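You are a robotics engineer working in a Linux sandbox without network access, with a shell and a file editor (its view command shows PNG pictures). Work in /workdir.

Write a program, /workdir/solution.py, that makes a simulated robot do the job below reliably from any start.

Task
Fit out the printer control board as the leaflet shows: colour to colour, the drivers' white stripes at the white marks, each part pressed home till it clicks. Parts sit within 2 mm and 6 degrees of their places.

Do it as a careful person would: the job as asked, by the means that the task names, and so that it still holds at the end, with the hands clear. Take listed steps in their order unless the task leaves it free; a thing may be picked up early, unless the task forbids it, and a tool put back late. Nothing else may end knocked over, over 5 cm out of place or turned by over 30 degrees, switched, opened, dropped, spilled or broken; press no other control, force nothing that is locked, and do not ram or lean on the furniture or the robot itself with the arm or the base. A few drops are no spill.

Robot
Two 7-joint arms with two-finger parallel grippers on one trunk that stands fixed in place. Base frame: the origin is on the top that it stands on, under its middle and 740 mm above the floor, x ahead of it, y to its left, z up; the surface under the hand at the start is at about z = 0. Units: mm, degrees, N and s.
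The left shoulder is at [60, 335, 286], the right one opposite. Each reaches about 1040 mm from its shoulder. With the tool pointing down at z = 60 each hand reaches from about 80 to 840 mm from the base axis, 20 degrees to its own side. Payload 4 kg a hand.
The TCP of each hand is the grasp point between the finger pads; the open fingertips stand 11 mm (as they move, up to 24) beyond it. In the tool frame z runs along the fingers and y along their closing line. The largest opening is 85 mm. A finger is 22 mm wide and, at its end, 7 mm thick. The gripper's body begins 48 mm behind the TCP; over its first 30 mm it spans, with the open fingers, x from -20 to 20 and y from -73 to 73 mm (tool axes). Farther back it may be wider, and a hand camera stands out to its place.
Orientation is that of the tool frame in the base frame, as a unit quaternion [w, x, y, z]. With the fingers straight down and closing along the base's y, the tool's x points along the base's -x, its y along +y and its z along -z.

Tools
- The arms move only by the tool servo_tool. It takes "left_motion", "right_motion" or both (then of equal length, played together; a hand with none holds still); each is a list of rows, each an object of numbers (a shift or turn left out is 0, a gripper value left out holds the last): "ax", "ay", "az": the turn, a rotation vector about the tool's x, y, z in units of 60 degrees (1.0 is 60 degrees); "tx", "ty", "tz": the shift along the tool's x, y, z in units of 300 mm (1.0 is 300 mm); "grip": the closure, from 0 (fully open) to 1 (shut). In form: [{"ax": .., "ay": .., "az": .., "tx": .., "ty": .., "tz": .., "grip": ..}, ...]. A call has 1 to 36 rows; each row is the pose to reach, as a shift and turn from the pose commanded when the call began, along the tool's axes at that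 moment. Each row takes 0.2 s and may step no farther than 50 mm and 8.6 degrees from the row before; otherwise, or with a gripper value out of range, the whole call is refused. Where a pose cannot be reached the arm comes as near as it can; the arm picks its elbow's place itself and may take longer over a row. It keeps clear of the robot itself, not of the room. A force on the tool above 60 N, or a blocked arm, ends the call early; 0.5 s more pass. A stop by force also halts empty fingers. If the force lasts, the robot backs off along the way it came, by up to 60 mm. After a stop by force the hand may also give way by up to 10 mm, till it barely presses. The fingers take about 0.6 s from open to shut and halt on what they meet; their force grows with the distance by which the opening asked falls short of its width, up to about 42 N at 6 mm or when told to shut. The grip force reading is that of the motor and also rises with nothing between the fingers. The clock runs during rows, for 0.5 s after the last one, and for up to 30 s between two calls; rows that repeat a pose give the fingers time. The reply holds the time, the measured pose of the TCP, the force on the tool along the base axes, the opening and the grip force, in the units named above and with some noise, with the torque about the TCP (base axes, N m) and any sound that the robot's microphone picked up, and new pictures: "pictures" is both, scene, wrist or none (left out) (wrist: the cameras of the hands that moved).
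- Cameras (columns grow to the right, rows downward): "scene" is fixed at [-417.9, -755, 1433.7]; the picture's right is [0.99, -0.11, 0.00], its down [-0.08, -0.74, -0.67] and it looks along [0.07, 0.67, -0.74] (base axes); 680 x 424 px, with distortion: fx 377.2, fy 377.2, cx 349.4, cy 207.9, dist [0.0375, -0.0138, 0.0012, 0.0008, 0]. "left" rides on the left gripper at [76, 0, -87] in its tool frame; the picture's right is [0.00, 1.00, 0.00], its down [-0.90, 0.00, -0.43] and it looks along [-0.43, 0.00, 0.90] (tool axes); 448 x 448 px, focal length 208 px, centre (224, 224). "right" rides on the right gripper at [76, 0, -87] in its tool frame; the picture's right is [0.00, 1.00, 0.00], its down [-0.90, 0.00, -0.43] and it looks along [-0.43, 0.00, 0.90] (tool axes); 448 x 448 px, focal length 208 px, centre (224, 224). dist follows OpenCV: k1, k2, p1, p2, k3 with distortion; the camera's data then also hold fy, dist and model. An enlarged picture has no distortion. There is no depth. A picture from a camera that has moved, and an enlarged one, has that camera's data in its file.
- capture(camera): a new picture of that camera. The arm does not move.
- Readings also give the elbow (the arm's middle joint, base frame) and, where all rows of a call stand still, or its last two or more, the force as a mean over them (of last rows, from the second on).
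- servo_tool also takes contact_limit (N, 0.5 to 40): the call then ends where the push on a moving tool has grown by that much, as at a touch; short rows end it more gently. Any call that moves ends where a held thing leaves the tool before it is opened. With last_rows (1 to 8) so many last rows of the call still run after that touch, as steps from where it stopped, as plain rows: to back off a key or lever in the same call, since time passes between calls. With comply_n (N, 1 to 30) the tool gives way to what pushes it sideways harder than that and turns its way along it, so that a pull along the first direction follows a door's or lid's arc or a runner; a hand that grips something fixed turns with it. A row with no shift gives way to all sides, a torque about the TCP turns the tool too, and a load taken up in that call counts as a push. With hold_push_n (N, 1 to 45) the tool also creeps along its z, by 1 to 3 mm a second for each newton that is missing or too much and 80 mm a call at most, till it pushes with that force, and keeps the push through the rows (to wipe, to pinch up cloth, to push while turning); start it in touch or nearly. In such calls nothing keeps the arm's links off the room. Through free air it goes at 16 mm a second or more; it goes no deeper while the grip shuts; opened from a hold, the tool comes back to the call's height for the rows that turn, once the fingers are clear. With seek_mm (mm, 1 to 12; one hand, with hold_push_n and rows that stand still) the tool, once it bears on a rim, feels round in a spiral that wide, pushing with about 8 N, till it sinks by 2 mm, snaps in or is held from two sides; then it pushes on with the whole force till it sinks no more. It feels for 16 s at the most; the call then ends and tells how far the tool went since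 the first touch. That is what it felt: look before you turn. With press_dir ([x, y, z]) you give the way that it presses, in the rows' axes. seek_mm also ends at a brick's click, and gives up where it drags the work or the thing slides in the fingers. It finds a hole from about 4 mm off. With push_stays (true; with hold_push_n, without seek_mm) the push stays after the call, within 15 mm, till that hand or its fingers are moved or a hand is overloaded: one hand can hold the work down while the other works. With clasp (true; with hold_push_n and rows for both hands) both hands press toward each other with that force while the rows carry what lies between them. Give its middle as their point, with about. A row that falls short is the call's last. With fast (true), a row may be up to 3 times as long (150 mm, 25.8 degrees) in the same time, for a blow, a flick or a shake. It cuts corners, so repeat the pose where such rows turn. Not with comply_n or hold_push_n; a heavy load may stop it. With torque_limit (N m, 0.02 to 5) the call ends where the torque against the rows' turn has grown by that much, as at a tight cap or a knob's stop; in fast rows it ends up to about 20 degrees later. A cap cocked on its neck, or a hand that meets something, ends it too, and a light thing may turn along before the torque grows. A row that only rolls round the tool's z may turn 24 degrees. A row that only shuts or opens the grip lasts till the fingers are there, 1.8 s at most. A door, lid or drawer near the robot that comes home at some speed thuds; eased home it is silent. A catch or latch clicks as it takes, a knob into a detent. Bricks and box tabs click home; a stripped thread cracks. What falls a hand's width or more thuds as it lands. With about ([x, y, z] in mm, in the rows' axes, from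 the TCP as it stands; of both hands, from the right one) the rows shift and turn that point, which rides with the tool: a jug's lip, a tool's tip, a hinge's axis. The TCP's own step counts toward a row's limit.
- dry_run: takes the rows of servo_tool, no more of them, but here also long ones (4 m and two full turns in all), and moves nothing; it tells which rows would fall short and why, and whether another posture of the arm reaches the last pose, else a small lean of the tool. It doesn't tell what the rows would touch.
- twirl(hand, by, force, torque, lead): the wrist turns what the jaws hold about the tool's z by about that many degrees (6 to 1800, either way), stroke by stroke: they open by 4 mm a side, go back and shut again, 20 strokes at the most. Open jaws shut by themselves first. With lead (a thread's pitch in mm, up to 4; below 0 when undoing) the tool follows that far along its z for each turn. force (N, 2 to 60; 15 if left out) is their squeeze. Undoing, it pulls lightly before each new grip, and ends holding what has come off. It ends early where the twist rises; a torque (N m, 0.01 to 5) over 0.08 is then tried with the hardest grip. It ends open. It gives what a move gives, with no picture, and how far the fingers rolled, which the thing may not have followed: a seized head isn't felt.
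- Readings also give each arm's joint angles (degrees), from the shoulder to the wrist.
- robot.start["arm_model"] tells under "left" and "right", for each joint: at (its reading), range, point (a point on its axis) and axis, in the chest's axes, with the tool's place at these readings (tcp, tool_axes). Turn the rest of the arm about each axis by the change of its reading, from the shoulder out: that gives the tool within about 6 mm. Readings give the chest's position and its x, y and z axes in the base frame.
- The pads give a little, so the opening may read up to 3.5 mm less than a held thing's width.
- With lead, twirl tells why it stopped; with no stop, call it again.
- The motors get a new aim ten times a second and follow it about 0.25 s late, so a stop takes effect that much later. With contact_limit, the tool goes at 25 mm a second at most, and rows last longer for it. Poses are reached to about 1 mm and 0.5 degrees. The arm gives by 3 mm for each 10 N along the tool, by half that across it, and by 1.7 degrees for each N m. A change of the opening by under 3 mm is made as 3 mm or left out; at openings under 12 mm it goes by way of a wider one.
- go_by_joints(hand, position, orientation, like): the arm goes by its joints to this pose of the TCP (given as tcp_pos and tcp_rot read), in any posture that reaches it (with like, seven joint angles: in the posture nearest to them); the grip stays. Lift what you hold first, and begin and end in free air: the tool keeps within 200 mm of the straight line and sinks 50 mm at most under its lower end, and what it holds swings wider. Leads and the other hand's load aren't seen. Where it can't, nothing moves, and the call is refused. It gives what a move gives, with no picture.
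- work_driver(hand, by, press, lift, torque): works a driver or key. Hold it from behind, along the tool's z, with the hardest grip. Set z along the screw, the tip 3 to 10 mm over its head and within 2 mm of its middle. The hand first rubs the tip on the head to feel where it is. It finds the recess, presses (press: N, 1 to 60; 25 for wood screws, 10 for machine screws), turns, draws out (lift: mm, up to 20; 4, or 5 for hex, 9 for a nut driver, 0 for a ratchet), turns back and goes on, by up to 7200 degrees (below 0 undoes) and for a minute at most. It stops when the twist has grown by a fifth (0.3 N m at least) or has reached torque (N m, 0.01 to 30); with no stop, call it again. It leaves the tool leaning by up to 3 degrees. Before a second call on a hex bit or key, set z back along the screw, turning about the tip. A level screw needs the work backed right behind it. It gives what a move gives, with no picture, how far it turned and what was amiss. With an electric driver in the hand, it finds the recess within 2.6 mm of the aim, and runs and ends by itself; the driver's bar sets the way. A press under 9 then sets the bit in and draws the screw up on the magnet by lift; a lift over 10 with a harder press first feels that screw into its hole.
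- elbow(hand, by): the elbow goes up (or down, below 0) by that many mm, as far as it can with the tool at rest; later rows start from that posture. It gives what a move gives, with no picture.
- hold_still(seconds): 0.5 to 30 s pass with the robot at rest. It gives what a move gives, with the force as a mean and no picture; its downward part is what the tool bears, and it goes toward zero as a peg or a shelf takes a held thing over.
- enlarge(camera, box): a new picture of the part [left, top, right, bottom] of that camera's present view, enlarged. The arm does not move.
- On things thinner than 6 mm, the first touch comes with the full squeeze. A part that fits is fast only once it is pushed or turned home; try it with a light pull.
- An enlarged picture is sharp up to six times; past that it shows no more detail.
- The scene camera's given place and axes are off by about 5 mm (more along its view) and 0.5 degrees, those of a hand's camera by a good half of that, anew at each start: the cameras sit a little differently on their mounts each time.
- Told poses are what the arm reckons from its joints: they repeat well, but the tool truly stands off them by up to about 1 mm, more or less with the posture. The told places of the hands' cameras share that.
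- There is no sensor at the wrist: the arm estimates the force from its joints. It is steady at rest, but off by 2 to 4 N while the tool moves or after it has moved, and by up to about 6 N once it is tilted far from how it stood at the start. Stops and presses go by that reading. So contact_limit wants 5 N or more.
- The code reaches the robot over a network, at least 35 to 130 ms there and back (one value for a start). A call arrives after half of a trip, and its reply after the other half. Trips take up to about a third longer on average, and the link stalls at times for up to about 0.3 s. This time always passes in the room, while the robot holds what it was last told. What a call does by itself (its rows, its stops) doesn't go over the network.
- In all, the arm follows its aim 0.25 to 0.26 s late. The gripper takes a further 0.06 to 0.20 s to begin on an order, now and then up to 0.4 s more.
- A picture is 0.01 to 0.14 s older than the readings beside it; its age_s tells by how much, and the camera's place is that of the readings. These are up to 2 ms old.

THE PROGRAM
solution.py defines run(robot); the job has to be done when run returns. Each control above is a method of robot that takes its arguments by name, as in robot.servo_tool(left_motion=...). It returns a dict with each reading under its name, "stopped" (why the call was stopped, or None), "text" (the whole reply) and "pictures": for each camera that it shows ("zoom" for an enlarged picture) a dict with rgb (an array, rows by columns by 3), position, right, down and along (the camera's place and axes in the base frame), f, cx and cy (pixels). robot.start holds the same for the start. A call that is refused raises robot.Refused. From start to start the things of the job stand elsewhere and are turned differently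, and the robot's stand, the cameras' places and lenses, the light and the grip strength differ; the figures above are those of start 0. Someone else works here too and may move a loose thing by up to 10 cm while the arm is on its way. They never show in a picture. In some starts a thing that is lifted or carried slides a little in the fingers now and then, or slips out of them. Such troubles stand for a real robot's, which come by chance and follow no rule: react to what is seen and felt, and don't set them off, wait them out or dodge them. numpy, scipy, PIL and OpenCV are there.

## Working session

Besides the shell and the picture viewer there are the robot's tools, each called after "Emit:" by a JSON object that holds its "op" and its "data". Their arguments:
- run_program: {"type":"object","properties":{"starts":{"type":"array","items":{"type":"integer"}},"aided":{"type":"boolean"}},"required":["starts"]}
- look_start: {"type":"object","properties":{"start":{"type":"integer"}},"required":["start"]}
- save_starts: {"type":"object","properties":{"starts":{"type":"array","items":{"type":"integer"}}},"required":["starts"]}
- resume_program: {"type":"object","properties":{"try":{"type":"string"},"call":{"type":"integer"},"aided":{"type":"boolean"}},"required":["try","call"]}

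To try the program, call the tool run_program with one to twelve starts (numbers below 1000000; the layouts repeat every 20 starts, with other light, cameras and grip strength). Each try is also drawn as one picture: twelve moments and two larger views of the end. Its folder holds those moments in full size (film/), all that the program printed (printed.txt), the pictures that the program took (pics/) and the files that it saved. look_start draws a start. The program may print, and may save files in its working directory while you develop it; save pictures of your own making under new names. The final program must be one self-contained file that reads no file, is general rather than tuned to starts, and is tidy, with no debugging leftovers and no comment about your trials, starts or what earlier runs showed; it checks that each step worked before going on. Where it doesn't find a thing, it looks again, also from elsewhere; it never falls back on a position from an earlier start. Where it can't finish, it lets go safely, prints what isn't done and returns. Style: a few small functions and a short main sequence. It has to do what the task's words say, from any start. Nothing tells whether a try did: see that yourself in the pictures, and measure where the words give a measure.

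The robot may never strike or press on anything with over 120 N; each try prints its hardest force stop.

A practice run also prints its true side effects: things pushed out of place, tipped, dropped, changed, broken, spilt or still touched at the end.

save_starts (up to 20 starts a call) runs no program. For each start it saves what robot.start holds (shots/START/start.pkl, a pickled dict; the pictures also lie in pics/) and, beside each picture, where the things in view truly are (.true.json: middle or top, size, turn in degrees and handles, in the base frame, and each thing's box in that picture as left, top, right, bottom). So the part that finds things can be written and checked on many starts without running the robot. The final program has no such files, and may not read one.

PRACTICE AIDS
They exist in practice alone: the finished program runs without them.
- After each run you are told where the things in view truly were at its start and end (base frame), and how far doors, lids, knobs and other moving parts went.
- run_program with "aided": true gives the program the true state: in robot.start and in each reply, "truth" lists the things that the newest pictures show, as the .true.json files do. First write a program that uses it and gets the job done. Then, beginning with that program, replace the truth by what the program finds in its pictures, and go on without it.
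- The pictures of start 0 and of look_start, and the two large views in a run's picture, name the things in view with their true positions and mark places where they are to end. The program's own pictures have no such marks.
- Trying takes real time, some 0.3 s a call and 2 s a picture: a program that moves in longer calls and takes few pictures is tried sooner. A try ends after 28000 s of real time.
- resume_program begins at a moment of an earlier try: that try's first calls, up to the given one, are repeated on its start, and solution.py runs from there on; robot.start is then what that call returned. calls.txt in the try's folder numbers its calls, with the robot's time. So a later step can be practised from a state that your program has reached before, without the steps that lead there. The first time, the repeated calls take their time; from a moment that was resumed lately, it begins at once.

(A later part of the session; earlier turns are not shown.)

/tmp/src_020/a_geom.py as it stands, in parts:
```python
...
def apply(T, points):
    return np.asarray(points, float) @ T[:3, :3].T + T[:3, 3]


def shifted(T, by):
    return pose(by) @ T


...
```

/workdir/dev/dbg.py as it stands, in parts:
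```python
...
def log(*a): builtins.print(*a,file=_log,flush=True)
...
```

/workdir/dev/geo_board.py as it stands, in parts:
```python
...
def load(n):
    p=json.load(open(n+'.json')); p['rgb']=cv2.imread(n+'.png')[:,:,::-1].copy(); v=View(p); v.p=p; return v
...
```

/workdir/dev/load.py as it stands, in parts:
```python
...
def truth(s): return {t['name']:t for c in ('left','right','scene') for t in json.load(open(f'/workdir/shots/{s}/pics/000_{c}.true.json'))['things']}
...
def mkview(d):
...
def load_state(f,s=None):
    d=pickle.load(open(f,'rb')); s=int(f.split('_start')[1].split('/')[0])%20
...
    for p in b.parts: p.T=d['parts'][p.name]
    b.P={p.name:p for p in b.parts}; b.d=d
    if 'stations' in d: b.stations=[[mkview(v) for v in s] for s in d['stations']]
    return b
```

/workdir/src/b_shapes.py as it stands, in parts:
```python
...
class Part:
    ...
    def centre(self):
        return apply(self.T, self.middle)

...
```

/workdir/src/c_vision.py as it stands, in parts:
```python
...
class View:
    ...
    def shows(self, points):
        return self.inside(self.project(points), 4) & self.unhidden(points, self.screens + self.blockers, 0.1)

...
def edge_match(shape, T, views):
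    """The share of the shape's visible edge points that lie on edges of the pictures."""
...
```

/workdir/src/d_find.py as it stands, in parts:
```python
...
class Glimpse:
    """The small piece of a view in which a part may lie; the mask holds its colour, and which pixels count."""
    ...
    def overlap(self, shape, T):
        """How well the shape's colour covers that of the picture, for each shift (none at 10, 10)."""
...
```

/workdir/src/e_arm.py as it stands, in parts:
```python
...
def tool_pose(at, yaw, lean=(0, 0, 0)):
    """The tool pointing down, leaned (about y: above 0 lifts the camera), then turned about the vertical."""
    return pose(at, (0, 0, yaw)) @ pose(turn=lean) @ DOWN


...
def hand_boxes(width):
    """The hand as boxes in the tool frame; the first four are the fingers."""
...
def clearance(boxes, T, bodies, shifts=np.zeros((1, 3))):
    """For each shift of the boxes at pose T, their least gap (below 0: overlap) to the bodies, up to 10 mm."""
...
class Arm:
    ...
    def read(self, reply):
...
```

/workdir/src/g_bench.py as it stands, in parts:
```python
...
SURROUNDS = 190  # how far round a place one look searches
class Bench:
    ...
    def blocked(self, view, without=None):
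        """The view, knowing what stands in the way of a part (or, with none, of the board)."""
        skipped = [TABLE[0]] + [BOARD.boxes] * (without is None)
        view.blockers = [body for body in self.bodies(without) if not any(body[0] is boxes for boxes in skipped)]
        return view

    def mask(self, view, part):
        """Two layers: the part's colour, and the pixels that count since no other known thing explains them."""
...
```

```bash
cd /workdir && ls runs | tail -20; for d in runs/021*start12 runs/021*start10; do echo "#### $d"; sed -n '/== purple/,/== teal/p' $d/log.txt | grep -v "swing\|tray\|try " | head -60 | cut -c1-170; done
```

```text
019_start4
019_start5
019_start7
019_start9
020_start0
020_start16
020_start2
020_start3
020_start4
020_start5
020_start7
020_start9
021_start1
021_start10
021_start11
021_start12
021_start3
021_start5
021_start6
021_start8
#### runs/021_start12
== purple radio module t 976.1 real 1780
 plan left  final cost 0.20 axis 1 open+10 touch 0 start [ 317. -265.   35.  153.    0.    0.] goal [339. -17.  44.  -2.   0.   0.] 0s
  locate 058_loc_purple_radio_module [-3.7 -5.   0.   0.   0.   0.2] match 0.21 like 0.17 
        TRUE [-2.8  3.  -0.9] yaw -27 tilt 39/0
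SETBACK the purple radio module is not where it was t 996.1
identify 59 [(array([ 317., -265.,   12.]), [2, 2])] 1s missing []
    found purple radio module [ 319.8 -259.6   14.4] up [0.03 0.63 0.78] yaw 153
 plan right final cost 1.47 axis 0 open+10 touch 1 start [ 323. -256.   35. -116.   -2.  -14.] goal [339. -26.  43. -92.   0.  25.] 8s
  locate 060_loc_purple_radio_module [ 0.2 -0.2  0.1  0.  -0.7 -0.8] match 0.74 like 0.82 
        TRUE [ 0.2  0.4 -0.4] yaw -27 tilt 39/39
  lower -1.2 [0.  0.2] 
  picked w 18.2 of 18.0
  held [-0.1 -0.2  0. ] [-0.1 -0.1  0.1] match 0.60 w 18.2
        TRUE [ 0.2  1.  -0.4] yaw -2 tilt 2/0
  board 061_aim True [-0.3  0.  -0.2  0. ] match 0.71
  lower -0.1 [ 0.6 -0. ] 
  held [0.  0.1 0. ] [ 0.  -0.2  0. ] match 0.59 w 18.2
        TRUE [0.8 0.5 0.3] yaw -1 tilt 2/0
  board 062_aim True [0.  0.  0.1 0. ] match 0.73
  push 11 from 6.0 [-0. -0.  1.] to 5.9 [-1. -1. 13.]  w 18.2
  push 28 from 6.0 [-1. -1. 13.] to 4.9 [-3. -2. 28.]  w 18.2
  board  True [0.1 0.2 0.  0.1] match 0.74
  locate 063_loc_purple_radio_module [-3.4 -0.1  0.   0.   0.  -6.4] match 0.34 like 0.50 
        TRUE [ 1.5  0.5 -0.2] yaw -2 tilt 21/0
SETBACK the purple radio module is not in its place t 1067.1
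 plan right final cost 0.00 axis 1 open+10 touch 0 start [335. -16.  47.  -8.   0.   0.] goal [339. -17.  43.  -2.   0.   0.] 0s
  locate 064_loc_purple_radio_module [-0.2 -0.2  0.   0.   0.   5.2] match 0.39 like 0.54 
        TRUE [ 1.8  0.7 -0.2] yaw -2 tilt 21/0
  lower -0.2 [ 0.1 -0. ] 
  picked w 24.1 of 24.0
  held [0. 0. 0.] [0. 0. 0.] match 0.13 w 24.1
        TRUE [-1.1  0.8  0.2] yaw -3 tilt 21/0
  board 065_aim True [ 0.3 -0.1  0.1  0.1] match 0.73
  lower 0.0 [0.3 0.3] 
  held [0. 0. 0.] [0. 0. 0.] match 0.15 w 24.1
        TRUE [-1.4  0.3  0.3] yaw -2 tilt 21/0
  board 066_aim True [-0.1  0.2 -0.1 -0.1] match 0.62
  push 11 from 5.2 [-0. -2.  1.] to 5.2 [-1. -3. 12.]  w 24.1
  push 28 from 5.2 [-1. -3. 12.] to 0.8 [-0. -2. 30.]  w 24.1
  board  True [ 0.  -0.1  0.1  0.1] match 0.76
  locate 067_loc_purple_radio_module [-1.3 -0.1  0.   0.   0.   0.2] match 0.36 like 0.62 
        TRUE [1.2 0.5 2.7] yaw -2 tilt 37/0
  lower 2.4 [-0.1  0.8] stop
  board  True [0.1 0.  0.1 0. ] match 0.70
  locate 068_loc_purple_radio_module [-3.9  0.5  0.   0.   0.   4.1] match 0.42 like 0.61 
        TRUE [ 2.7 -0.2 -2.8] yaw 4 tilt 34/0
  lower -3.1 [0.5 0.3] stop
  push 53 from 6.2 [ 2. -1.  0.] to 5.3 [-2. -3. 54.]  w 0.0
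 plan right final cost 0.00 axis 1 open+10 touch 0 start [339. -16.  48.  -2.   0.   0.] goal [339. -16.  43.  -2.   0.   0.] 0s
  locate 069_loc_purple_radio_module [-3.8  0.6  0.   0.   0.   3.6] match 0.38 like 0.55 
        TRUE [ 2.6 -0.2 -1.8] yaw 5 tilt 33/0
  lower -0.2 [-0.3  0.3] 
  picked w 24.1 of 24.0
  held [-1.   0.2  3. ] [ 0.2 -3.3 -0.3] match 0.41 w 24.1
        TRUE [-2.3  0.2 -1.2] yaw 0 tilt 33/3
  board 070_aim True [-0.1  0.  -0.1  0. ] match 0.71
  lower -0.0 [0.4 0.2] 
  held [0. 0. 0.] [ 0.1 -0.1 -0.2] match 0.41 w 24.1
        TRUE [-1.5  0.4 -1. ] yaw -1 tilt 29/0
  board 071_aim True [ 0.3  0.  -0.1  0. ] match 0.57
#### runs/021_start10
== purple radio module t 965.5 real 1861
 plan left  final cost 0.20 axis 1 open+10 touch 0 start [ 290. -235.   36.   90.    0.    0.] goal [354.  20.  43.  13.   0.   0.] 0s
  locate 057_loc_purple_radio_module [-1.3 -1.3  0.   0.   0.   1.9] match 0.61 like 0.73 
        TRUE [-0.4 -0.6  0.1] yaw -90 tilt 4/0
  lower 0.1 [ 0.7 -0.1] 
  picked w 23.9 of 24.0
    MOVED control board leaflet [552.0, 135.0, 133.0] -95.0 0 -> [558.0, 134.0, 133.0] -94.0 0 t 631.9 996.7
  held [0.1 0.2 0.1] [ 0.3 -0.8 -0.3] match 0.52 w 23.9
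        TRUE [-0.1 -0.7 -0.2] yaw -168 tilt 4/1
  board 058_aim True [ 0.   1.1 -0.1  0.1] match 0.74
  lower -0.7 [-0.1 -0.1] 
  held [0. 0. 0.] [ 0.2  0.1 -0.2] match 0.53 w 23.9
        TRUE [ 0.2 -1.3 -0.7] yaw -168 tilt 4/0
  board 059_aim True [ 0.2  0.2 -0.2  0. ] match 0.60
  push 11 from 5.7 [0. 0. 0.] to 5.4 [-1.  2. 13.]  w 23.9
  push 28 from 5.4 [-1.  2. 13.] to 5.2 [-1.  2. 29.]  w 23.9
  lower -0.8 [-0.4  0.5] 
  held [-0.1  0.1  0. ] [ 0.2 -0.2 -0.2] match 0.57 w 23.9
        TRUE [ 0.1 -1.2  0. ] yaw -168 tilt 3/0
  board 060_aim True [-0.1  0.   0.1  0. ] match 0.64
  push 14 from 5.8 [0. 0. 0.] to 5.3 [-1.  3. 15.]  w 23.9
  push 28 from 5.3 [-1.  3. 15.] to 5.3 [-2.  1. 29.]  w 23.9
  lower 0.6 [-0.  -0.3] 
  held [ 0.  -0.1  0. ] [ 0.1 -0.1 -0.2] match 0.58 w 23.9
        TRUE [ 0.2 -1.2 -0.5] yaw -168 tilt 3/0
  board 061_aim True [-0.1 -0.1  0.2  0. ] match 0.63
  push 17 from 6.2 [-0.  1.  1.] to 6.0 [-2.  2. 19.]  w 23.9
  push 28 from 6.0 [-2.  2. 19.] to 5.9 [-3.  2. 29.]  w 23.9
  lower 0.1 [-0.1 -0.7] 
  held [0. 0. 0.] [ 0.2  0.  -0.1] match 0.61 w 23.9
        TRUE [ 0.1 -0.7  0.2] yaw -168 tilt 3/0
  board 062_aim True [ 0.1  0.1 -0.1  0. ] match 0.63
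  push 20 from 5.8 [0. 0. 0.] to 3.2 [-1.  1. 22.]  w 23.9
    HEARD snap t 1061.8
  push 28 from 3.2 [-1.  1. 22.] to 0.7 [-0. -0. 20.] clicked w 23.9
  board  True [ 0.  -0.1  0.2  0. ] match 0.80
== teal fan bridge t 1068.8 real 2047
```

```bash
cd /workdir && grep -l "seek" runs/*/calls.txt runs/*/printed.txt dev/*.py 2>/dev/null | head -20; ls runs | tr '\n' ' '; ls runs/021_start12 | head -5; head -c 600 runs/021_start12/calls.txt
```

```text
002_start1 003_start1 004_start1 005_start1 006_start1 007_start1 008_start1 009_start1 010_start1 011_start1 012_start1 013_start0 013_start13 013_start3 014_start12 014_start13 014_start3 014_start7 015_start20 015_start21 016_start21 017_start21 018_start21 019_start0 019_start13 019_start2 019_start3 019_start4 019_start5 019_start7 019_start9 020_start0 020_start16 020_start2 020_start3 020_start4 020_start5 020_start7 020_start9 021_start1 021_start10 021_start11 021_start12 021_start3 021_start5 021_start6 021_start8 001_look.pkl
002_loc_red_driver.jpg
002_loc_red_driver.pkl
003_aim.jpg
003_aim.pkl
1 1.3 s servo_tool
2 8.8 s go_by_joints
3 8.9 s dry_run
4 8.9 s dry_run
5 13.1 s servo_tool
6 13.2 s enlarge
7 15.0 s capture
8 15.1 s dry_run
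9 15.8 s servo_tool
10 23.7 s go_by_joints
11 23.7 s dry_run
12 25.1 s servo_tool
13 25.1 s enlarge
14 25.4 s capture
15 25.5 s dry_run
16 25.6 s dry_run
17 29.9 s servo_tool
18 30.0 s enlarge
19 30.3 s capture
20 30.4 s dry_run
21 30.4 s dry_run
22 33.1 s servo_tool
23 33.2 s enlarge
24 33.5 s capture
25 33.6 s dry_run
26 33.6 s dry_run
27 38.2 s servo_tool
28 39.9 s servo_tool
29 40.0 s enlarge
30 40.3 s dry_run
31 42.5 s servo_tool
32 43.2 s servo_to
```

```bash
cd /workdir && for d in runs/020*start7 runs/020*start4 runs/020*start2; do echo "#### $d"; sed -n '/== purple/,/== teal/p' $d/log.txt | grep -v "swing\|tray\|try \|board\|lower" | head -46 | cut -c1-130; done
```

```text
#### runs/020_start7
== purple radio module t 1230.2 real 1972
 plan right final cost 1.95 axis 1 open+10 touch 1 start [ 298. -559.   35.  124.    0.  -20.] goal [ 221. -261.   43. -171.    0.
  locate 067_loc_purple_radio_module [-0.2  0.6  0.   0.   0.   0.2] match 0.68 like 0.76 
        TRUE [0.7 0.2 0.1] yaw 124 tilt 0/0
  picked w 24.0 of 24.0
  held [-0.5  0.  -0.3] [ 0.  -0.5  0. ] match 0.66 w 24.0
        TRUE [ 0.  -0.1  0.1] yaw -171 tilt 0/1
  held [0. 0. 0.] [ 0.   0.1 -0.1] match 0.65 w 24.0
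        TRUE [-0.1 -0.2  0.3] yaw -171 tilt 0/0
  push 11 from 6.1 [ 1. -1.  1.] to 5.4 [-1.  2. 13.]  w 24.0
  held [0.1 0.1 0.1] [-0.1  0.7  0.1] match 0.52 w 24.0
        TRUE [-1.1  0.4  1.3] yaw -171 tilt 1/1
  push 14 from 8.1 [ 1. -0. -0.] to 8.0 [ 0.  1. 16.]  w 24.0
  held [0.  0.1 0. ] [0. 0. 0.] match 0.51 w 24.0
        TRUE [-0.8  0.2  1.9] yaw -171 tilt 1/0
  push 17 from 7.9 [-0.  0.  0.] to 7.8 [ 0.  1. 19.]  w 24.0
  held [0. 0. 0.] [0.  0.1 0. ] match 0.57 w 24.0
        TRUE [-1.4 -0.2  1.5] yaw -171 tilt 1/0
  push 20 from 7.8 [-0.  1.  1.] to 6.5 [ 1.  0. 22.]  w 24.0
  held [0. 0. 0.] [ 0.  -0.4  0. ] match 0.63 w 24.0
        TRUE [-1.6 -0.5  1.7] yaw -170 tilt 1/0
  push 23 from 7.9 [0. 1. 1.] to 6.9 [ 1. -1. 26.]  w 24.0
  held [0.  0.1 0. ] [0.  0.5 0. ] match 0.53 w 24.0
        TRUE [-0.8  0.3  1.2] yaw -170 tilt 0/0
  push 26 from 7.8 [-0. -1.  0.] to 7.2 [ 1. -0. 29.]  w 24.0
SETBACK the purple radio module does not go in t 1323.7
 plan right final cost 2.23 axis 1 open+10 touch 1 start [ 297. -560.   35.  -55.    0.   20.] goal [ 221. -261.   43.   10.    0.
  locate 075_loc_purple_radio_module [ 0.2 -2.2  0.   0.   0.   0.2] match 0.84 like 0.80 
        TRUE [ 0.  -0.2  0.1] yaw 125 tilt 0/0
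    MOVED fan bridge [383.0, -571.0, 14.0] 91.0 0 -> [391.0, -566.0, 14.0] 92.0 0 t 1351.9 1353.0
  picked w 24.0 of 24.0
  held [0.3 0.  0.2] [0.  0.6 0. ] match 0.39 w 24.0
        TRUE [-0.4  0.1  0.1] yaw -171 tilt 5/0
  held [ 0.1 -0.1  0.1] [-0.2  0.1  0.3] match 0.50 w 24.0
        TRUE [-0.5  0.5 -0.1] yaw -171 tilt 5/0
  push 11 from 5.5 [ 0. -2.  0.] to 5.3 [-1. -2. 13.]  w 24.0
  held [-0.1  0.1  0. ] [0.  0.2 0.1] match 0.43 w 24.0
        TRUE [-1.3  0.7  0.7] yaw -170 tilt 5/0
  push 14 from 6.6 [-1.  3.  0.] to 6.4 [ 0. -1. 14.]  w 24.0
  held [0.1 0.  0. ] [-0.1  0.7  0.1] match 0.45 w 24.0
        TRUE [-0.6  0.5  0.7] yaw -170 tilt 5/1
  push 17 from 6.8 [-1.  1.  0.] to 5.9 [-1. -0. 20.]  w 24.0
  held [0. 0. 0.] [-0.1  0.   0.1] match 0.49 w 24.0
        TRUE [-0.3  0.5  0.7] yaw -170 tilt 6/0
  push 20 from 6.9 [-0. -0.  0.] to 6.8 [ 0. -1. 20.]  w 24.0
  held [0.  0.2 0. ] [0. 0. 0.] match 0.44 w 24.0
#### runs/020_start4
== purple radio module t 905.9 real 1488
 plan left  final cost 1.37 axis 1 open+10 touch 0 start [ 212. -367.   36. -129.    0.  -10.] goal [218. -79.  45.  13.   0. -10.
  locate 056_loc_purple_radio_module [-3.8  5.8  0.   0.   0.   1. ] match 0.35 like 0.30 
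        TRUE [-0.3  1.2 -0.9] yaw 52 tilt 39/0
SETBACK the purple radio module is not where it was t 921.6
identify resting_turns [ 210. -370.   12.] [2, 2] 0s
    found purple radio module [ 201.9 -368.    14.5] up [0.   0.63 0.78] yaw -128
identify any_turns [ 210. -370.   12.] [2, 2] 0s
 plan right final cost 5.12 axis 0 open+10 touch 0 start [ 206. -371.   37.  -38.    0.   21.] goal [217. -61.  38. 103.   0.  60.
  locate 058_loc_purple_radio_module [ 0.1  0.1 -0.1  0.   0.   0. ] match 0.82 like 0.80 
        TRUE [ 1.   0.2 -0.5] yaw 52 tilt 39/39
  picked w 18.0 of 18.0
  held [-0.2 -0.1 -0.1] [ 0.  -0.4 -0.1] match 0.65 w 18.0
        TRUE [-0.8  0.3 -0.4] yaw -167 tilt 2/1
  held [0. 0. 0.] [0.  0.1 0. ] match 0.63 w 18.0
        TRUE [-0.3 -0.1  0.1] yaw -167 tilt 1/0
  push 11 from 6.5 [1. 0. 0.] to 6.0 [-0. -0. 11.]  w 18.0
  held [ 0.  -0.1  0. ] [ 0.1 -1.1 -0.1] match 0.65 w 18.0
        TRUE [-1.2 -0.3  0.7] yaw -167 tilt 1/1
  push 14 from 7.8 [ 1. -2. -1.] to 7.2 [ 0.  1. 16.]  w 18.0
  held [0. 0. 0.] [-0.1 -0.2  0. ] match 0.65 w 18.0
        TRUE [-0.7  0.6  0.9] yaw -167 tilt 2/0
  push 17 from 7.4 [ 0.  0. -2.] to 6.9 [ 0. -0. 18.]  w 18.0
  held [0. 0. 0.] [ 0.   0.2 -0.1] match 0.58 w 18.0
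        TRUE [-1.3  0.5  1.3] yaw -167 tilt 2/0
  push 20 from 8.9 [0. 0. 0.] to 8.1 [-2.  0. 23.]  w 18.0
  held [-0.1  0.1 -0.1] [-0.1 -0.9  0.1] match 0.52 w 18.0
        TRUE [-0.9 -0.3  1.1] yaw -167 tilt 1/1
  push 23 from 7.9 [0. 0. 1.] to 6.6 [ 1.  1. 24.]  w 18.0
  held [0. 0. 0.] [ 0.1 -0.1  0. ] match 0.66 w 18.0
        TRUE [-1.   0.2  0.4] yaw -167 tilt 1/0
    HEARD snap t 1026.9
  push 26 from 7.5 [ 0. -1. -0.] to 1.6 [-0.  0. 18.] clicked w 18.0
  push 28 from 1.6 [-0.  0. 18.] to 1.6 [-0.  0. 18.] clicked w 18.0
== teal fan bridge t 1035.0 real 1705
#### runs/020_start2
== purple radio module t 1059.6 real 1738
 plan right final cost 0.50 axis 1 open+10 touch 0 start [ 290. -440.   37.  -90.    0.   15.] goal [ 389. -167.   43. -148.    0.
  locate 061_loc_purple_radio_module [ 0.   0.3  0.   0.   0.  -2. ] match 0.73 like 0.75 
        TRUE [0.4 0.  0.1] yaw -90 tilt 4/0
  picked w 24.0 of 24.0
  held [0.2 0.  0.1] [-0.4 -0.4  0.5] match 0.50 w 24.0
        TRUE [0.3 0.4 0.7] yaw -148 tilt 4/1
  held [0. 0. 0.] [-0.2 -0.2  0.2] match 0.48 w 24.0
        TRUE [-0.1  0.7 -0.3] yaw -147 tilt 4/0
  push 11 from 7.1 [-1.  2.  2.] to 6.0 [-2. -1. 12.]  w 24.0
  held [0. 0. 0.] [-0.2  0.2  0.2] match 0.48 w 24.0
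        TRUE [-0.5 -0.1  0.6] yaw -147 tilt 3/0
  push 14 from 7.0 [-2.  2.  0.] to 6.3 [-2. -1. 14.]  w 24.0
  held [0. 0. 0.] [-0.1  0.2  0.1] match 0.52 w 24.0
        TRUE [-0.9 -0.1  0.3] yaw -147 tilt 3/0
  push 17 from 8.9 [ 2. -2. -1.] to 4.4 [-1. -1. 19.]  w 24.0
    HEARD snap t 1112.9
  push 28 from 4.4 [-1. -1. 19.] to 1.5 [ 1.  0. 18.] clicked w 24.0
== teal fan bridge t 1120.4 real 1843
```

```bash
cd /workdir && for s in 1 3 8 11 12; do echo "## $s"; grep -B7 "MOVED.*parts board\|MOVED.*tray" runs/021_start$s/log.txt | grep -v "swing\|try " | cut -c1-175 | head -24; done
```

```text
## 1
 plan right final cost 3.50 axis 0 open+10 touch 1 start [368. -30.  33.  90.   0. -45.] goal [ 286. -110.   45.    5.    0.   45.] 3s
  locate 054_loc_green_terminal_block [0.3 0.  1.5 0.  0.2 0. ] match 0.66 like 0.82 twin 0.74
        TRUE [0.3 0.5 0.5] yaw 0 tilt 90/90
  tray [0.2 0.  0. ]
  lower -0.9 [0.2 0.2] 
    MOVED driver parts board [308.0, 55.0, 7.0] -90.0 0 -> [312.0, 55.0, 8.0] -89.0 0 t 933.2 934.4
## 3
  locate 041_loc_red_fuse [ 0.  -0.3  0.3 -2.   0.   0. ] match 0.44 like 0.58 
        TRUE [ 0.2 -1.2  0.5] yaw -59 tilt 90/90
  tray [-0.2  0.   0. ]
  lower -0.7 [-0.1 -0.3] 
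    MOVED blue fuse [321.0, -482.0, 10.0] -151.0 90 -> [318.0, -481.0, 11.0] -163.0 90 t 679.4 680.5
    MOVED radio module [290.0, -485.0, 16.0] -90.0 1 -> [287.0, -483.0, 17.0] -91.0 3 t 679.4 680.5
    MOVED fan bridge [382.0, -501.0, 14.0] -85.0 0 -> [378.0, -500.0, 14.0] -86.0 0 t 679.4 680.5
    MOVED fuse parts board [308.0, -445.0, 8.0] -90.0 0 -> [305.0, -444.0, 8.0] -91.0 0 t 679.4 680.5
--
 plan right final cost 1.94 axis 1 open+10 touch 1 start [ 327. -478.   35.   28.    0.   25.] goal [ 233. -232.   52.   88.    0.   25.] 3s
  locate 044_loc_blue_fuse [2.4 1.9 0.  0.  0.  0.3] match 0.46 like 0.58 
        TRUE [-3.6 -2.1  1.5] yaw -148 tilt 90/0
  lower -0.8 [ 0.8 -0. ] 
    MOVED orange terminal block [279.0, -367.0, 14.0] -77.0 90 -> [285.0, -370.0, 15.0] -79.0 90 t 727.3 728.5
    MOVED radio module [287.0, -483.0, 16.0] -91.0 5 -> [288.0, -487.0, 17.0] -92.0 4 t 727.3 728.5
    MOVED fan bridge [378.0, -500.0, 14.0] -86.0 0 -> [379.0, -508.0, 14.0] -88.0 0 t 727.3 728.5
    MOVED fuse parts board [305.0, -444.0, 8.0] -91.0 0 -> [308.0, -447.0, 8.0] -92.0 0 t 727.3 728.5
## 8
  picked w 18.8 of 19.0
  lower 0.3 [-0.1 -1.2] stop
 plan left  final cost 4.67 axis 1 open+10 touch 1 start [369. 173.  33.  90.   0. -45.] goal [246.   7.  42. -91.   0.  45.] 8s
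  locate 045_loc_red_fuse [ 0.   0.4  1.5 -0.1  0.   0. ] match 0.76 like 0.81 
        TRUE [ 0.2 -0.1  0.5] yaw 90 tilt 90/90
  tray [0.7 0.  0.1]
  lower -0.4 [ 0.1 -0.4] 
    MOVED driver parts board [308.0, 255.0, 7.0] -90.0 0 -> [305.0, 257.0, 8.0] -91.0 0 t 864.6 866.0
## 11
  lower 7.3 [ 0.  -0.6] stop
 plan left  REST  cost 4.27 axis 0 open+10 touch 1 start [398. 280.  31. -90.   0.  60.] goal [398. 284.  35.  90.   0. -30.] 24s
  locate 039_loc_blue_heatsink [-0.9  0.8  0.   0.   0.  -0.8] match 0.67 like 0.79 
        TRUE [0.6 0.3 0. ] yaw 90 tilt 180/180
  tray [ 0.  -0.7  0.1]
  lower -0.8 [0.1 0.3] 
    MOVED yellow heat sink [363.0, 216.0, 14.0] -135.0 0 -> [366.0, 217.0, 14.0] -135.0 0 t 677.1 678.3
    MOVED driver parts board [308.0, 255.0, 7.0] -90.0 0 -> [312.0, 256.0, 8.0] -90.0 0 t 677.1 678.3
--
        TRUE [ 0.3 -0.4  0.5] yaw -158 tilt 90/90
  tray [-0.1  0.4 -0.1]
  lower -0.5 [ 0.  -0.9] 
    MOVED green terminal block [319.0, -168.0, 14.0] 71.0 90 -> [315.0, -170.0, 14.0] 72.0 90 t 818.4 819.6
    MOVED orange terminal block [254.0, -165.0, 14.0] -140.0 90 -> [249.0, -168.0, 14.0] -139.0 90 t 818.4 819.6
    MOVED radio module [288.0, -231.0, 16.0] -93.0 1 -> [285.0, -233.0, 16.0] -92.0 1 t 818.4 819.6
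    MOVED fan bridge [368.0, -195.0, 14.0] -93.0 0 -> [365.0, -196.0, 14.0] -92.0 0 t 818.4 819.6
    MOVED fuse parts board [308.0, -192.0, 8.0] -93.0 0 -> [305.0, -194.0, 8.0] -92.0 0 t 818.4 819.6
--
  locate 051_loc_blue_fuse [ 0.   0.6 -2.3 -1.4  0.   0. ] match 0.80 like 0.85 
        TRUE [-0.3 -0.5  0.5] yaw -105 tilt 90/90
  lower -0.5 [-0.3 -0.1] 
    MOVED green terminal block [315.0, -170.0, 14.0] 72.0 90 -> [318.0, -172.0, 14.0] 73.0 90 t 895.4 896.5
    MOVED orange terminal block [249.0, -168.0, 14.0] -139.0 90 -> [253.0, -171.0, 14.0] -138.0 90 t 895.4 896.5
    MOVED radio module [285.0, -233.0, 16.0] -92.0 5 -> [289.0, -236.0, 16.0] -91.0 5 t 895.4 896.5
## 12
  locate 047_loc_green_terminal_block [-0.8  0.  -0.2  0.   0.1  0. ] match 0.61 like 0.74 twin 0.65
        TRUE [-0.8  0.4  0.5] yaw -114 tilt 90/90
  tray [-0.3  0.8  0. ]
  lower -0.8 [-0.1 -0.2] 
    MOVED orange terminal block [232.0, -177.0, 14.0] -137.0 90 -> [231.0, -181.0, 15.0] -138.0 90 t 764.0 765.1
    MOVED radio module [318.0, -264.0, 15.0] -27.0 0 -> [321.0, -259.0, 14.0] -26.0 39 t 764.0 765.1
    MOVED fuse parts board [308.0, -195.0, 8.0] -90.0 0 -> [307.0, -198.0, 8.0] -90.0 0 t 764.0 765.1
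```

```bash
cd /workdir && cat dev/load.py dev/t_look.py dev/top.py dev/ed.py dev/mm.py; grep -h "MOVED.*leaflet" runs/*/log.txt | head; ls runs/021_start10 | grep -v "^[0-9s]"
```

```text
import glob as _g
for _f in sorted(_g.glob('/workdir/src/[a-z]_*.py')): exec(compile(open(_f).read(),_f,'exec'))
import pickle,json,time,sys,glob
np.set_printoptions(precision=2,suppress=True,linewidth=170)
class Rb: pass
def fake(s):
    r=Rb(); r.start=pickle.load(open(f'/workdir/shots/{s}/start.pkl','rb')); return r
def truth(s): return {t['name']:t for c in ('left','right','scene') for t in json.load(open(f'/workdir/shots/{s}/pics/000_{c}.true.json'))['things']}
def overlay(v,*things,scale=2):
    im=cv2.resize(np.ascontiguousarray(v.rgb[:,:,::-1]),None,fx=scale,fy=scale,interpolation=cv2.INTER_CUBIC)
    for (s,T),c in zip(things,[(255,0,255),(0,255,255),(255,255,0)]*9):
        for u in v.outline(s,T)[1]: cv2.circle(im,tuple(np.round(((u+.5)*scale-.5)*16).astype(int)),16,c,-1,cv2.LINE_AA,4)
    return im
def old(name,X=np.eye(4)):
    p=json.load(open(name+'.json')); p['rgb']=cv2.imread(name+'.png')[:,:,::-1]
    t=np.array(p['tool']); t[:3,:3]=Rotation.from_matrix(np.array([p[k] for k in('right','down','along')]).T).as_matrix()@MOUNT[:3,:3].T
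    v=View(p,t@MOUNT@X,np.ones(3),[(hand_boxes(p['width'])[:9],t)]); v.tool=t; return v
def pk(name,white=np.ones(3)):
    d=pickle.load(open(name,'rb')); v=View(dict(rgb=d['rgb'],f=d['f'],cx=d['c'][0]+.5,cy=d['c'][1]+.5),d['T'],d.get('white',white),d.get('screens') or d['blockers'][:1]); v.things=d['things']; v.extra=d.get('extra'); return v
def mkview(d):
    return View(dict(rgb=d['rgb'],f=d['f'],cx=d['c'][0]+.5,cy=d['c'][1]+.5),d['T'],d['white'],d.get('screens') or d['blockers'][:1])
def load_state(f,s=None):
    d=pickle.load(open(f,'rb')); s=int(f.split('_start')[1].split('/')[0])%20
    b=Bench(fake(s)); b.board=d['board']; b.trays=[(TRAYS[i],T) for i,T in d['trays']]; b.scenery+=d['scenery']
    for p in b.parts: p.T=d['parts'][p.name]
    b.P={p.name:p for p in b.parts}; b.d=d
    if 'stations' in d: b.stations=[[mkview(v) for v in s] for s in d['stations']]
    return b
exec(open('dev/load.py').read())
cv2.setNumThreads(1)
# usage: t_look.py rundir... : identify again from the survey's looks, against the truth of the start
_rec=recognise
def recognise(part,point,*a):
    r=_rec(part,point,*a); S.setdefault(part.name,[]).append(round(r[0],2)); return r
def tname(p): return {'driver':p.colour+' stepper driver','heatsink':p.colour+' heat sink','radio module':'radio module','fan bridge':'fan bridge'}.get(p.kind,p.name)
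for run in sys.argv[1:]:
    S={}; b=load_state(run+'/001_look.pkl'); t=truth(int(run.split('_start')[1])%20)
    looks=b.d.get('looks') or [(d['centre'],d['stations']) for d in (b.d,pickle.load(open(run+'/002_look.pkl','rb')))]
    looks=[(c,[[mkview(v) for v in s] for s in st]) for c,st in looks]
    for c,st in looks:
        for s in st:
            for v in s: v.screens=v.screens[:1]+b.scenery
    t0=time.process_time(); identify(b,looks); print(run,'%.0fs'%(time.process_time()-t0))
    for p in b.parts:
        k=t.get(tname(p))
        if p.T is None: print('  MISSING',p.name,S.get(p.name)); continue
        e=np.abs(p.centre()-k['centre']).max() if k else 0; tilt=np.degrees(np.arccos(np.clip(p.T[2,2],-1,1)))
        if e>2.5 or k and abs(tilt-k.get('tilt',0))>8 or max(S[p.name])<0.68: print('  ',p.name,p.centre(),k and k['centre'],'tilt %.0f'%tilt,k and k.get('tilt'),sorted(S[p.name])[::-1][:4])
exec(open('dev/load.py').read())
def top(b,c,half=130,px=440,extra=()):
    im=np.full((px,px,3),255,np.uint8); s=px/2/half
    def P(p): return np.round(np.c_[px/2-(p[:,1]-c[1])*s,px/2-(p[:,0]-c[0])*s]).astype(np.int32)
    def draw(boxes,T,col,fill=False):
        for bx in boxes:
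            h=cv2.convexHull(P(apply(T,corners(bx[None]))))
            cv2.fillConvexPoly(im,h,col) if fill else cv2.polylines(im,[h],True,col,1,cv2.LINE_AA)
    for sh,T in b.trays: draw(sh.boxes[:1],T,(150,200,230),True); draw(sh.boxes[1:],T,(0,0,0),True)
    draw(BOARD.boxes,b.board,(90,90,90))
    for bx,T in b.scenery: draw(bx,T,(200,0,200))
    C=dict(red=(0,0,255),green=(0,160,0),blue=(255,0,0),yellow=(0,200,200),orange=(0,128,255),purple=(200,0,150),teal=(160,160,0))
    for p in b.parts:
        if b.part_pose(p) is not None: draw(p.shape.boxes,b.part_pose(p),C[p.colour])
    for bx,T in extra: draw(bx,T,(80,80,80))
    for a in b.arms:
        d=unit(a.shoulder[:2]-c[:2]); cv2.arrowedLine(im,(px//2,px//2),(int(px/2-d[1]*60),int(px/2-d[0]*60)),(0,0,0) if a.side=='left' else (0,0,200),1,cv2.LINE_AA)
    return im
def ld(f):
    b=load_state(f); n=int(f[-6:-4])
    for p in b.parts[:n]: p.inserted=p.done=True
    return b,b.parts[n]
if __name__=='__main__':
    ims=[]
    for f in sys.argv[1:]:
        b,p=ld(f); ims.append(top(b,p.centre(),100 if p.radius<30 else 300)); print(f,p.centre(),p.T[:3,:3].round(2).tolist(),b.board[:3,3],yaw_of(b.board@DOWN))
    while len(ims)%2: ims.append(ims[0]*0)
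    cv2.imwrite('dev/m.png',np.vstack([np.hstack(ims[i:i+2]) for i in range(0,len(ims),2)]))
def sub(p,*pairs):
    p='/workdir/src/'+p if '/' not in p else p
    s=open(p).read()
    for a,b in pairs:
        assert a in s,(p,a)
        s=s.replace(a,b)
    open(p,'w').write(s)
def cut(p,a,b,new):
    p='/workdir/src/'+p if '/' not in p else p
    s=open(p).read(); i=s.index(a); j=s.index(b,i) if b else len(s); open(p,'w').write(s[:i]+new+s[j:])
import cv2,numpy as np,sys,glob
# usage: mm.py out cols size flip files...
out,cols,size,flip=sys.argv[1],int(sys.argv[2]),int(sys.argv[3]),int(sys.argv[4])
ims=[]
for f in sys.argv[5:]:
    im=cv2.imread(f)
    if im is None: continue
    if flip: im=im[::-1,::-1]
    s=size/max(im.shape[:2]); im=cv2.resize(im,None,fx=s,fy=s,interpolation=cv2.INTER_CUBIC if s>1 else cv2.INTER_AREA)
    im=np.pad(im,((0,size-im.shape[0]),(0,size-im.shape[1]),(0,0))).copy()
    cv2.putText(im,f.split('/')[-1][:-4],(3,12),0,.45,(0,255,255),1); ims.append(im)
while len(ims)%cols: ims.append(np.zeros_like(ims[0]))
cv2.imwrite(out,np.vstack([np.hstack(ims[i:i+cols]) for i in range(0,len(ims),cols)]))
    MOVED control board leaflet [552.0, 135.0, 133.0] -95.0 0 -> [558.0, 134.0, 133.0] -94.0 0 t 631.9 996.7
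calls.txt
film
film.png
log.txt
pics
printed.txt
```

```bash
cd /workdir && awk '/== /{print} /plan|swing|SETBACK|PLAY|STOPPED|identify/{print}' runs/021_start10/log.txt | sed -n '/== blue heats/,/== teal/p' | cut -c1-160; tail -5 runs/021_start10/log.txt | cut -c1-200; python3 - <<'E'
import pickle,numpy as np
d=pickle.load(open('/workdir/runs/021_start10/state_10.pkl','rb')); print(d['scenery'], d['board'][:3,3])
E
python3 dev/top.py runs/021_start10/state_13.pkl runs/021_start10/state_10.pkl; ls runs/021_start10/film
```

```text
== blue heatsink t 519.5 real 1106
 plan left  final cost 0.26 axis 1 open+10 touch 0 start [379. 328.  35.  85.   0.   0.] goal [293.  66.  54.  13.   0.   0.] 2s
== yellow heatsink t 561.9 real 1178
 plan right final cost 0.55 axis 1 open+10 touch 0 start [319. 272.  35. -96.   0.   0.] goal [ 320.   72.   54. -167.    0.    0.] 1s
  swing left [ 17. 250. 450. 180.] True [ 38.  27. -15. 121.  13.  33. 106.]
  swing right [ 67. 480. 260. 197.] True [-19.  -8.  -2.  88.  -0. 100.   2.]
== red fuse t 618.4 real 1264
 plan left  REST  cost 2.30 axis 1 open+10 touch 1 start [ 302. -199.   33.   18.    0.    0.] goal [ 322. -158.   33.  120.    0.    0.] 13s
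  swing right [-15. 250. 450. 180.] True [ 67.  37.  15.  98. -12.  46. -33.]
  swing left [-67. 480. 260.  84.] True [-14.  -8.   3.  88.   1. 100.   1.]
 plan right final cost 4.77 axis 1 open+10 touch 1 start [ 320. -155.   33.  -60.    0.  -45.] goal [318.  12.  42.  13.   0.  45.] 7s
  swing left [ 17. 250. 450. 180.] True [ 78.  48.  31.  81. -26.  58.  18.]
  swing right [ 32. 330. 260. 268.] True [-13.  -8.   3.  88.   0. 100.   1.]
== blue fuse t 731.2 real 1458
 plan right REST  cost 1.27 axis 1 open+10 touch 1 start [ 350. -123.   33. -135.    0.    0.] goal [ 335. -147.   33.  -60.    0.    0.] 35s
 plan right final cost 5.35 axis 1 open+10 touch 1 start [ 328. -135.   30.  120.    0.   60.] goal [ 340.   17.   43. -167.    0.  -30.] 15s
== green terminal block t 842.0 real 1660
 plan right final cost 3.83 axis 0 open+10 touch 1 start [ 225. -164.   33.  179.    0.  -45.] goal [225.  11.  41. 103.   0.  45.] 7s
== orange terminal block t 908.5 real 1774
 plan right final cost 3.66 axis 0 open+4 touch 0 start [ 215. -190.   34. -116.    0.  -50.] goal [261.  19.  45. 103.   0.  40.] 6s
== purple radio module t 965.5 real 1861
 plan left  final cost 0.20 axis 1 open+10 touch 0 start [ 290. -235.   36.   90.    0.    0.] goal [354.  20.  43.  13.   0.   0.] 0s
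  swing right [-15. 250. 450. 180.] True [  78.   30.   27.  116.  -21.   39. -115.]
  swing left [-68. 480. 260. 158.] True [-17.  -8.   1.  88.   0. 100.   1.]
== teal fan bridge t 1068.8 real 2047
  swing left [ 17. 250. 450. 180.] True [ 38.  26. -17. 122.  14.  33. 103.]
elbow left [   1.   -2.  483.  -20.   -8.  -61.   52.  -30.   18. -111.] [299. 345. 706.  79.  62.  34. 134.  66. 100. 149.]
elbow right [ -17. -350.  408.  -19.   -8.  -57.   47.  -28.   20. -157.] [438.  63. 704. 103.  74.  48. 144.  46. 101. 141.]
END t 1133.9 real 2174
spent {'servo_tool': (558, 1380), 'go_by_joints': (18, 118), 'dry_run': (175, 136), 'enlarge': (107, 72), 'capture': (12, 17)} cpu 214 rss 487
[(array([[[-424.85228986,  253.96671948, -379.55520109],
        [ 272.72738957,  588.96671948, -345.55520109]]]), array([[-0.06975647,  0.58635344, -0.80704627,  0.        ],
       [-0.99756405, -0.04100183,  0.05643417,  0.        ],
       [ 0.        ,  0.80901699,  0.58778525,  0.        ],
       [ 0.        ,  0.        ,  0.        ,  1.        ]]))] [2.85054191e+02 3.58030083e+01 3.56537408e-03]
runs/021_start10/state_13.pkl [ 373.87 -239.32   14.  ] [[0.25, -0.97, 0.0], [0.97, 0.25, 0.0], [-0.0, 0.0, 1.0]] [285.15  36.44   0.21] 12.790392396833962
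runs/021_start10/state_10.pkl [ 208.99 -163.87   14.5 ] [[0.02, 0.0, 1.0], [1.0, 0.0, -0.02], [-0.0, 1.0, -0.0]] [285.05  35.8    0.  ] 12.807234121148257
00_0s.png
01_51s.png
02_77s.png
03_124s.png
04_204s.png
05_282s.png
06_348s.png
07_478s.png
08_667s.png
09_893s.png
10_990s.png
11_1134s.png
```

View /workdir/runs/021_start10/film.png

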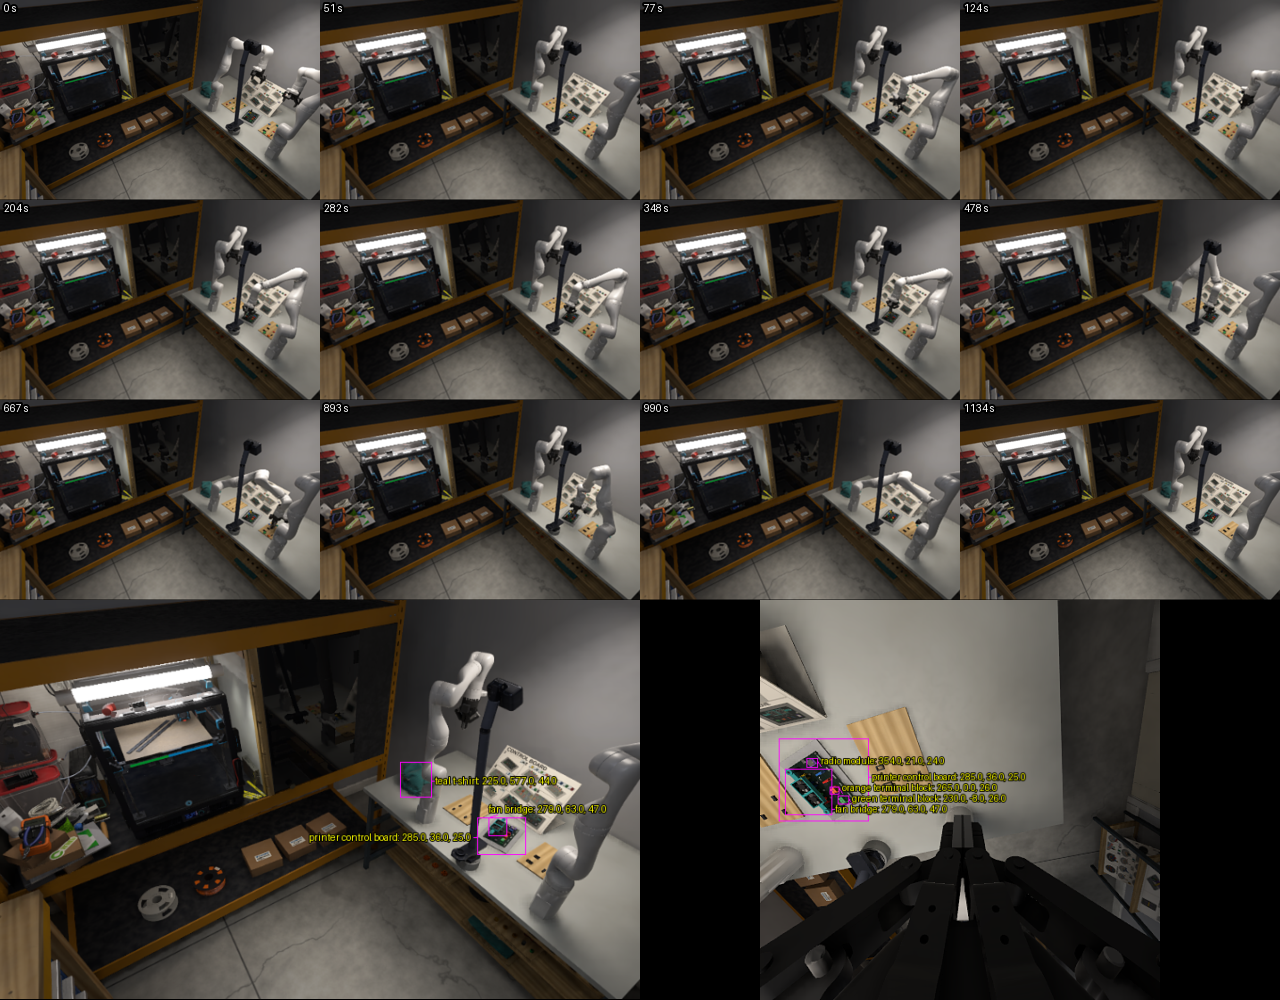

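```bash
cd /workdir && cat > dev/t_leaf.py <<'E'
exec(open('dev/load.py').read())
import re
for run in sys.argv[1:]:
    d=pickle.load(open(run+'/state_00.pkl','rb')); 
    if not d['scenery']: print(run,'no leaflet'); continue
    bx,S=d['scenery'][0]; out=[]
    for l in open(run+'/log.txt'):
        m=re.match(r' plan (\w+).*start \[(.*?)\] goal \[(.*?)\]',l)
        if m:
            for g in m.groups()[1:]:
                s=np.array(g.split(),float); T=tool_pose(s[:3],s[3],(s[4],s[5],0))
                c=[clearance(hand_boxes(25)[i:i+1],T,[(bx+[[0,0,0],[0,0,30]],S)])[0]+30 for i in range(13)]
                if min(c)<25: out.append((round(min(c)),int(np.argmin(c)),s[[0,1,3,5]].tolist()))
    t=truth(int(run.split('_start')[1])%20).get('control board leaflet')
    print(run[5:],'face-true centre %.0f'%(bx[0,1,2]-4-(np.array(t['centre'])@S[:3,2])),'yaw',round(np.degrees(np.arctan2(S[1,0],S[0,0]))),t['yaw'],sorted(out)[:3])
E
python3 dev/t_leaf.py runs/021* runs/020*
```

```text
021_start1 face-true centre 10 yaw -86 -86.0 [(11, 10, [395.0, 55.0, -164.0, 0.0])]
021_start10 face-true centre 10 yaw -94 -95.0 [(5, 10, [340.0, 17.0, -167.0, -30.0]), (9, 12, [318.0, 12.0, 13.0, 45.0]), (16, 8, [374.0, -240.0, 76.0, 0.0])]
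021_start11 face-true centre 7 yaw -90 -88.0 [(6, 10, [338.0, -175.0, 161.0, -45.0]), (19, 8, [398.0, 280.0, -90.0, 60.0])]
021_start12 face-true centre 9 yaw -92 -91.0 [(22, 10, [346.0, 259.0, 180.0, -45.0])]Traceback (most recent call last):
  File "/workdir/dev/t_leaf.py", line 15, in <module>
    print(run[5:],'face-true centre %.0f'%(bx[0,1,2]-4-(np.array(t['centre'])@S[:3,2])),'yaw',round(np.degrees(np.arctan2(S[1,0],S[0,0]))),t['yaw'],sorted(out)[:3])
                                                                 ~^^^^^^^^^^
TypeError: 'NoneType' object is not subscriptable
```

```bash
cd /workdir && cat > dev/t_forget.py <<'E'
exec(open('dev/load.py').read())
import os
# overlap of each part, at its pose after the survey, in the survey's wide views
out=[]
for run in sys.argv[1:]:
    b=load_state(run+'/state_00.pkl'); d=pickle.load(open(run+'/001_look.pkl','rb'))
    for c,st in d['looks']:
        for s in st:
            view=mkview(s[0])
            for part in b.parts:
                if part.T is not None and np.linalg.norm(part.centre()-c)<SURROUNDS and b.blocked(view,part).shows(apply(part.T,part.body)).all():
                    o=Glimpse(view,b.mask(view,part),part.centre(),part.radius).overlap(part.shape,part.T)[8:13,8:13].max()
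                    e=edge_match(part.shape,part.T,[view]); e2=max(edge_match(part.shape,shifted(part.T,(x,y,0)),[view]) for x,y in((30,0),(0,30),(-30,0),(0,-30)))
                    out.append((round(o,2),round(e,2),round(e2,2),run[5:],part.name))
out.sort(); print(len(out)); [print(o) for o in out[:12]]
print(np.percentile([o[1] for o in out],[1,5,25,50]),np.percentile([o[2] for o in out],[50,75,95,99]))
E
python3 dev/t_forget.py runs/021*; grep -n -A12 "== blue fuse" runs/021_start3/log.txt | cut -c1-150; grep -n "identify" runs/021_start3/log.txt | cut -c1-150
```

```text
224
(np.float32(0.05), np.float64(0.63), np.float64(0.1), '021_start6', 'blue driver')
(np.float32(0.1), np.float64(0.67), np.float64(0.29), '021_start6', 'red driver')
(np.float32(0.12), np.float64(0.69), np.float64(0.15), '021_start5', 'blue driver')
(np.float32(0.14), np.float64(0.58), np.float64(0.16), '021_start5', 'green heatsink')
(np.float32(0.14), np.float64(0.61), np.float64(0.12), '021_start8', 'blue driver')
(np.float32(0.14), np.float64(0.7), np.float64(0.19), '021_start8', 'purple radio module')
(np.float32(0.15), np.float64(0.5), np.float64(0.28), '021_start5', 'red heatsink')
(np.float32(0.17), np.float64(0.75), np.float64(0.28), '021_start5', 'purple radio module')
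(np.float32(0.19), np.float64(0.77), np.float64(0.46), '021_start8', 'red driver')
(np.float32(0.22), np.float64(0.65), np.float64(0.06), '021_start8', 'yellow heatsink')
(np.float32(0.22), np.float64(0.77), np.float64(0.22), '021_start3', 'blue fuse')
(np.float32(0.23), np.float64(0.56), np.float64(0.2), '021_start1', 'yellow heatsink')
[0.39 0.45 0.55 0.65] [0.21 0.28 0.37 0.4 ]
293:== blue fuse t 712.4 real 1406
294- plan right final cost 1.94 axis 1 open+10 touch 1 start [ 327. -478.   35.   28.    0.   25.] goal [ 233. -232.   52.   88.    0.   25.] 3s
295-  locate 044_loc_blue_fuse [2.4 1.9 0.  0.  0.  0.3] match 0.46 like 0.58 
296-        TRUE [-3.6 -2.1  1.5] yaw -148 tilt 90/0
297-  lower -0.8 [ 0.8 -0. ] 
298-    MOVED orange terminal block [279.0, -367.0, 14.0] -77.0 90 -> [285.0, -370.0, 15.0] -79.0 90 t 727.3 728.5
299-    MOVED radio module [287.0, -483.0, 16.0] -91.0 5 -> [288.0, -487.0, 17.0] -92.0 4 t 727.3 728.5
300-    MOVED fan bridge [378.0, -500.0, 14.0] -86.0 0 -> [379.0, -508.0, 14.0] -88.0 0 t 727.3 728.5
301-    MOVED fuse parts board [305.0, -444.0, 8.0] -91.0 0 -> [308.0, -447.0, 8.0] -92.0 0 t 727.3 728.5
302-  picked w 19.2 of 19.0
303-  held [0.9 0.1 4.2] [ 0.1  2.3 -0.1] match 0.26 w 19.2
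304-        TRUE [ 3.7 -0.4 -3.2] yaw -4 tilt 90/2
305-  board 045_aim True [-0.1 -0.2  0.   0. ] match 0.74
64:identify 1 [(array([298.,   9.,  12.]), [8, 10]), (array([ 308., -444.,   12.]), [6, 7])] 63s missing []
262:identify 39 [(array([ 212., -449.,   12.]), [2, 2])] 1s missing []
269:identify 40 [(array([ 206., -438.,   12.]), [2, 2])] 1s missing []
326:identify 49 [(array([ 233., -242.,   12.]), [1, 2])] 6s missing []
333:identify 51 [(array([ 231., -245.,   12.]), [2, 1])] 1s missing []
459:identify 76 [(array([ 382., -501.,   12.]), [2, 2])] 2s missing []
```

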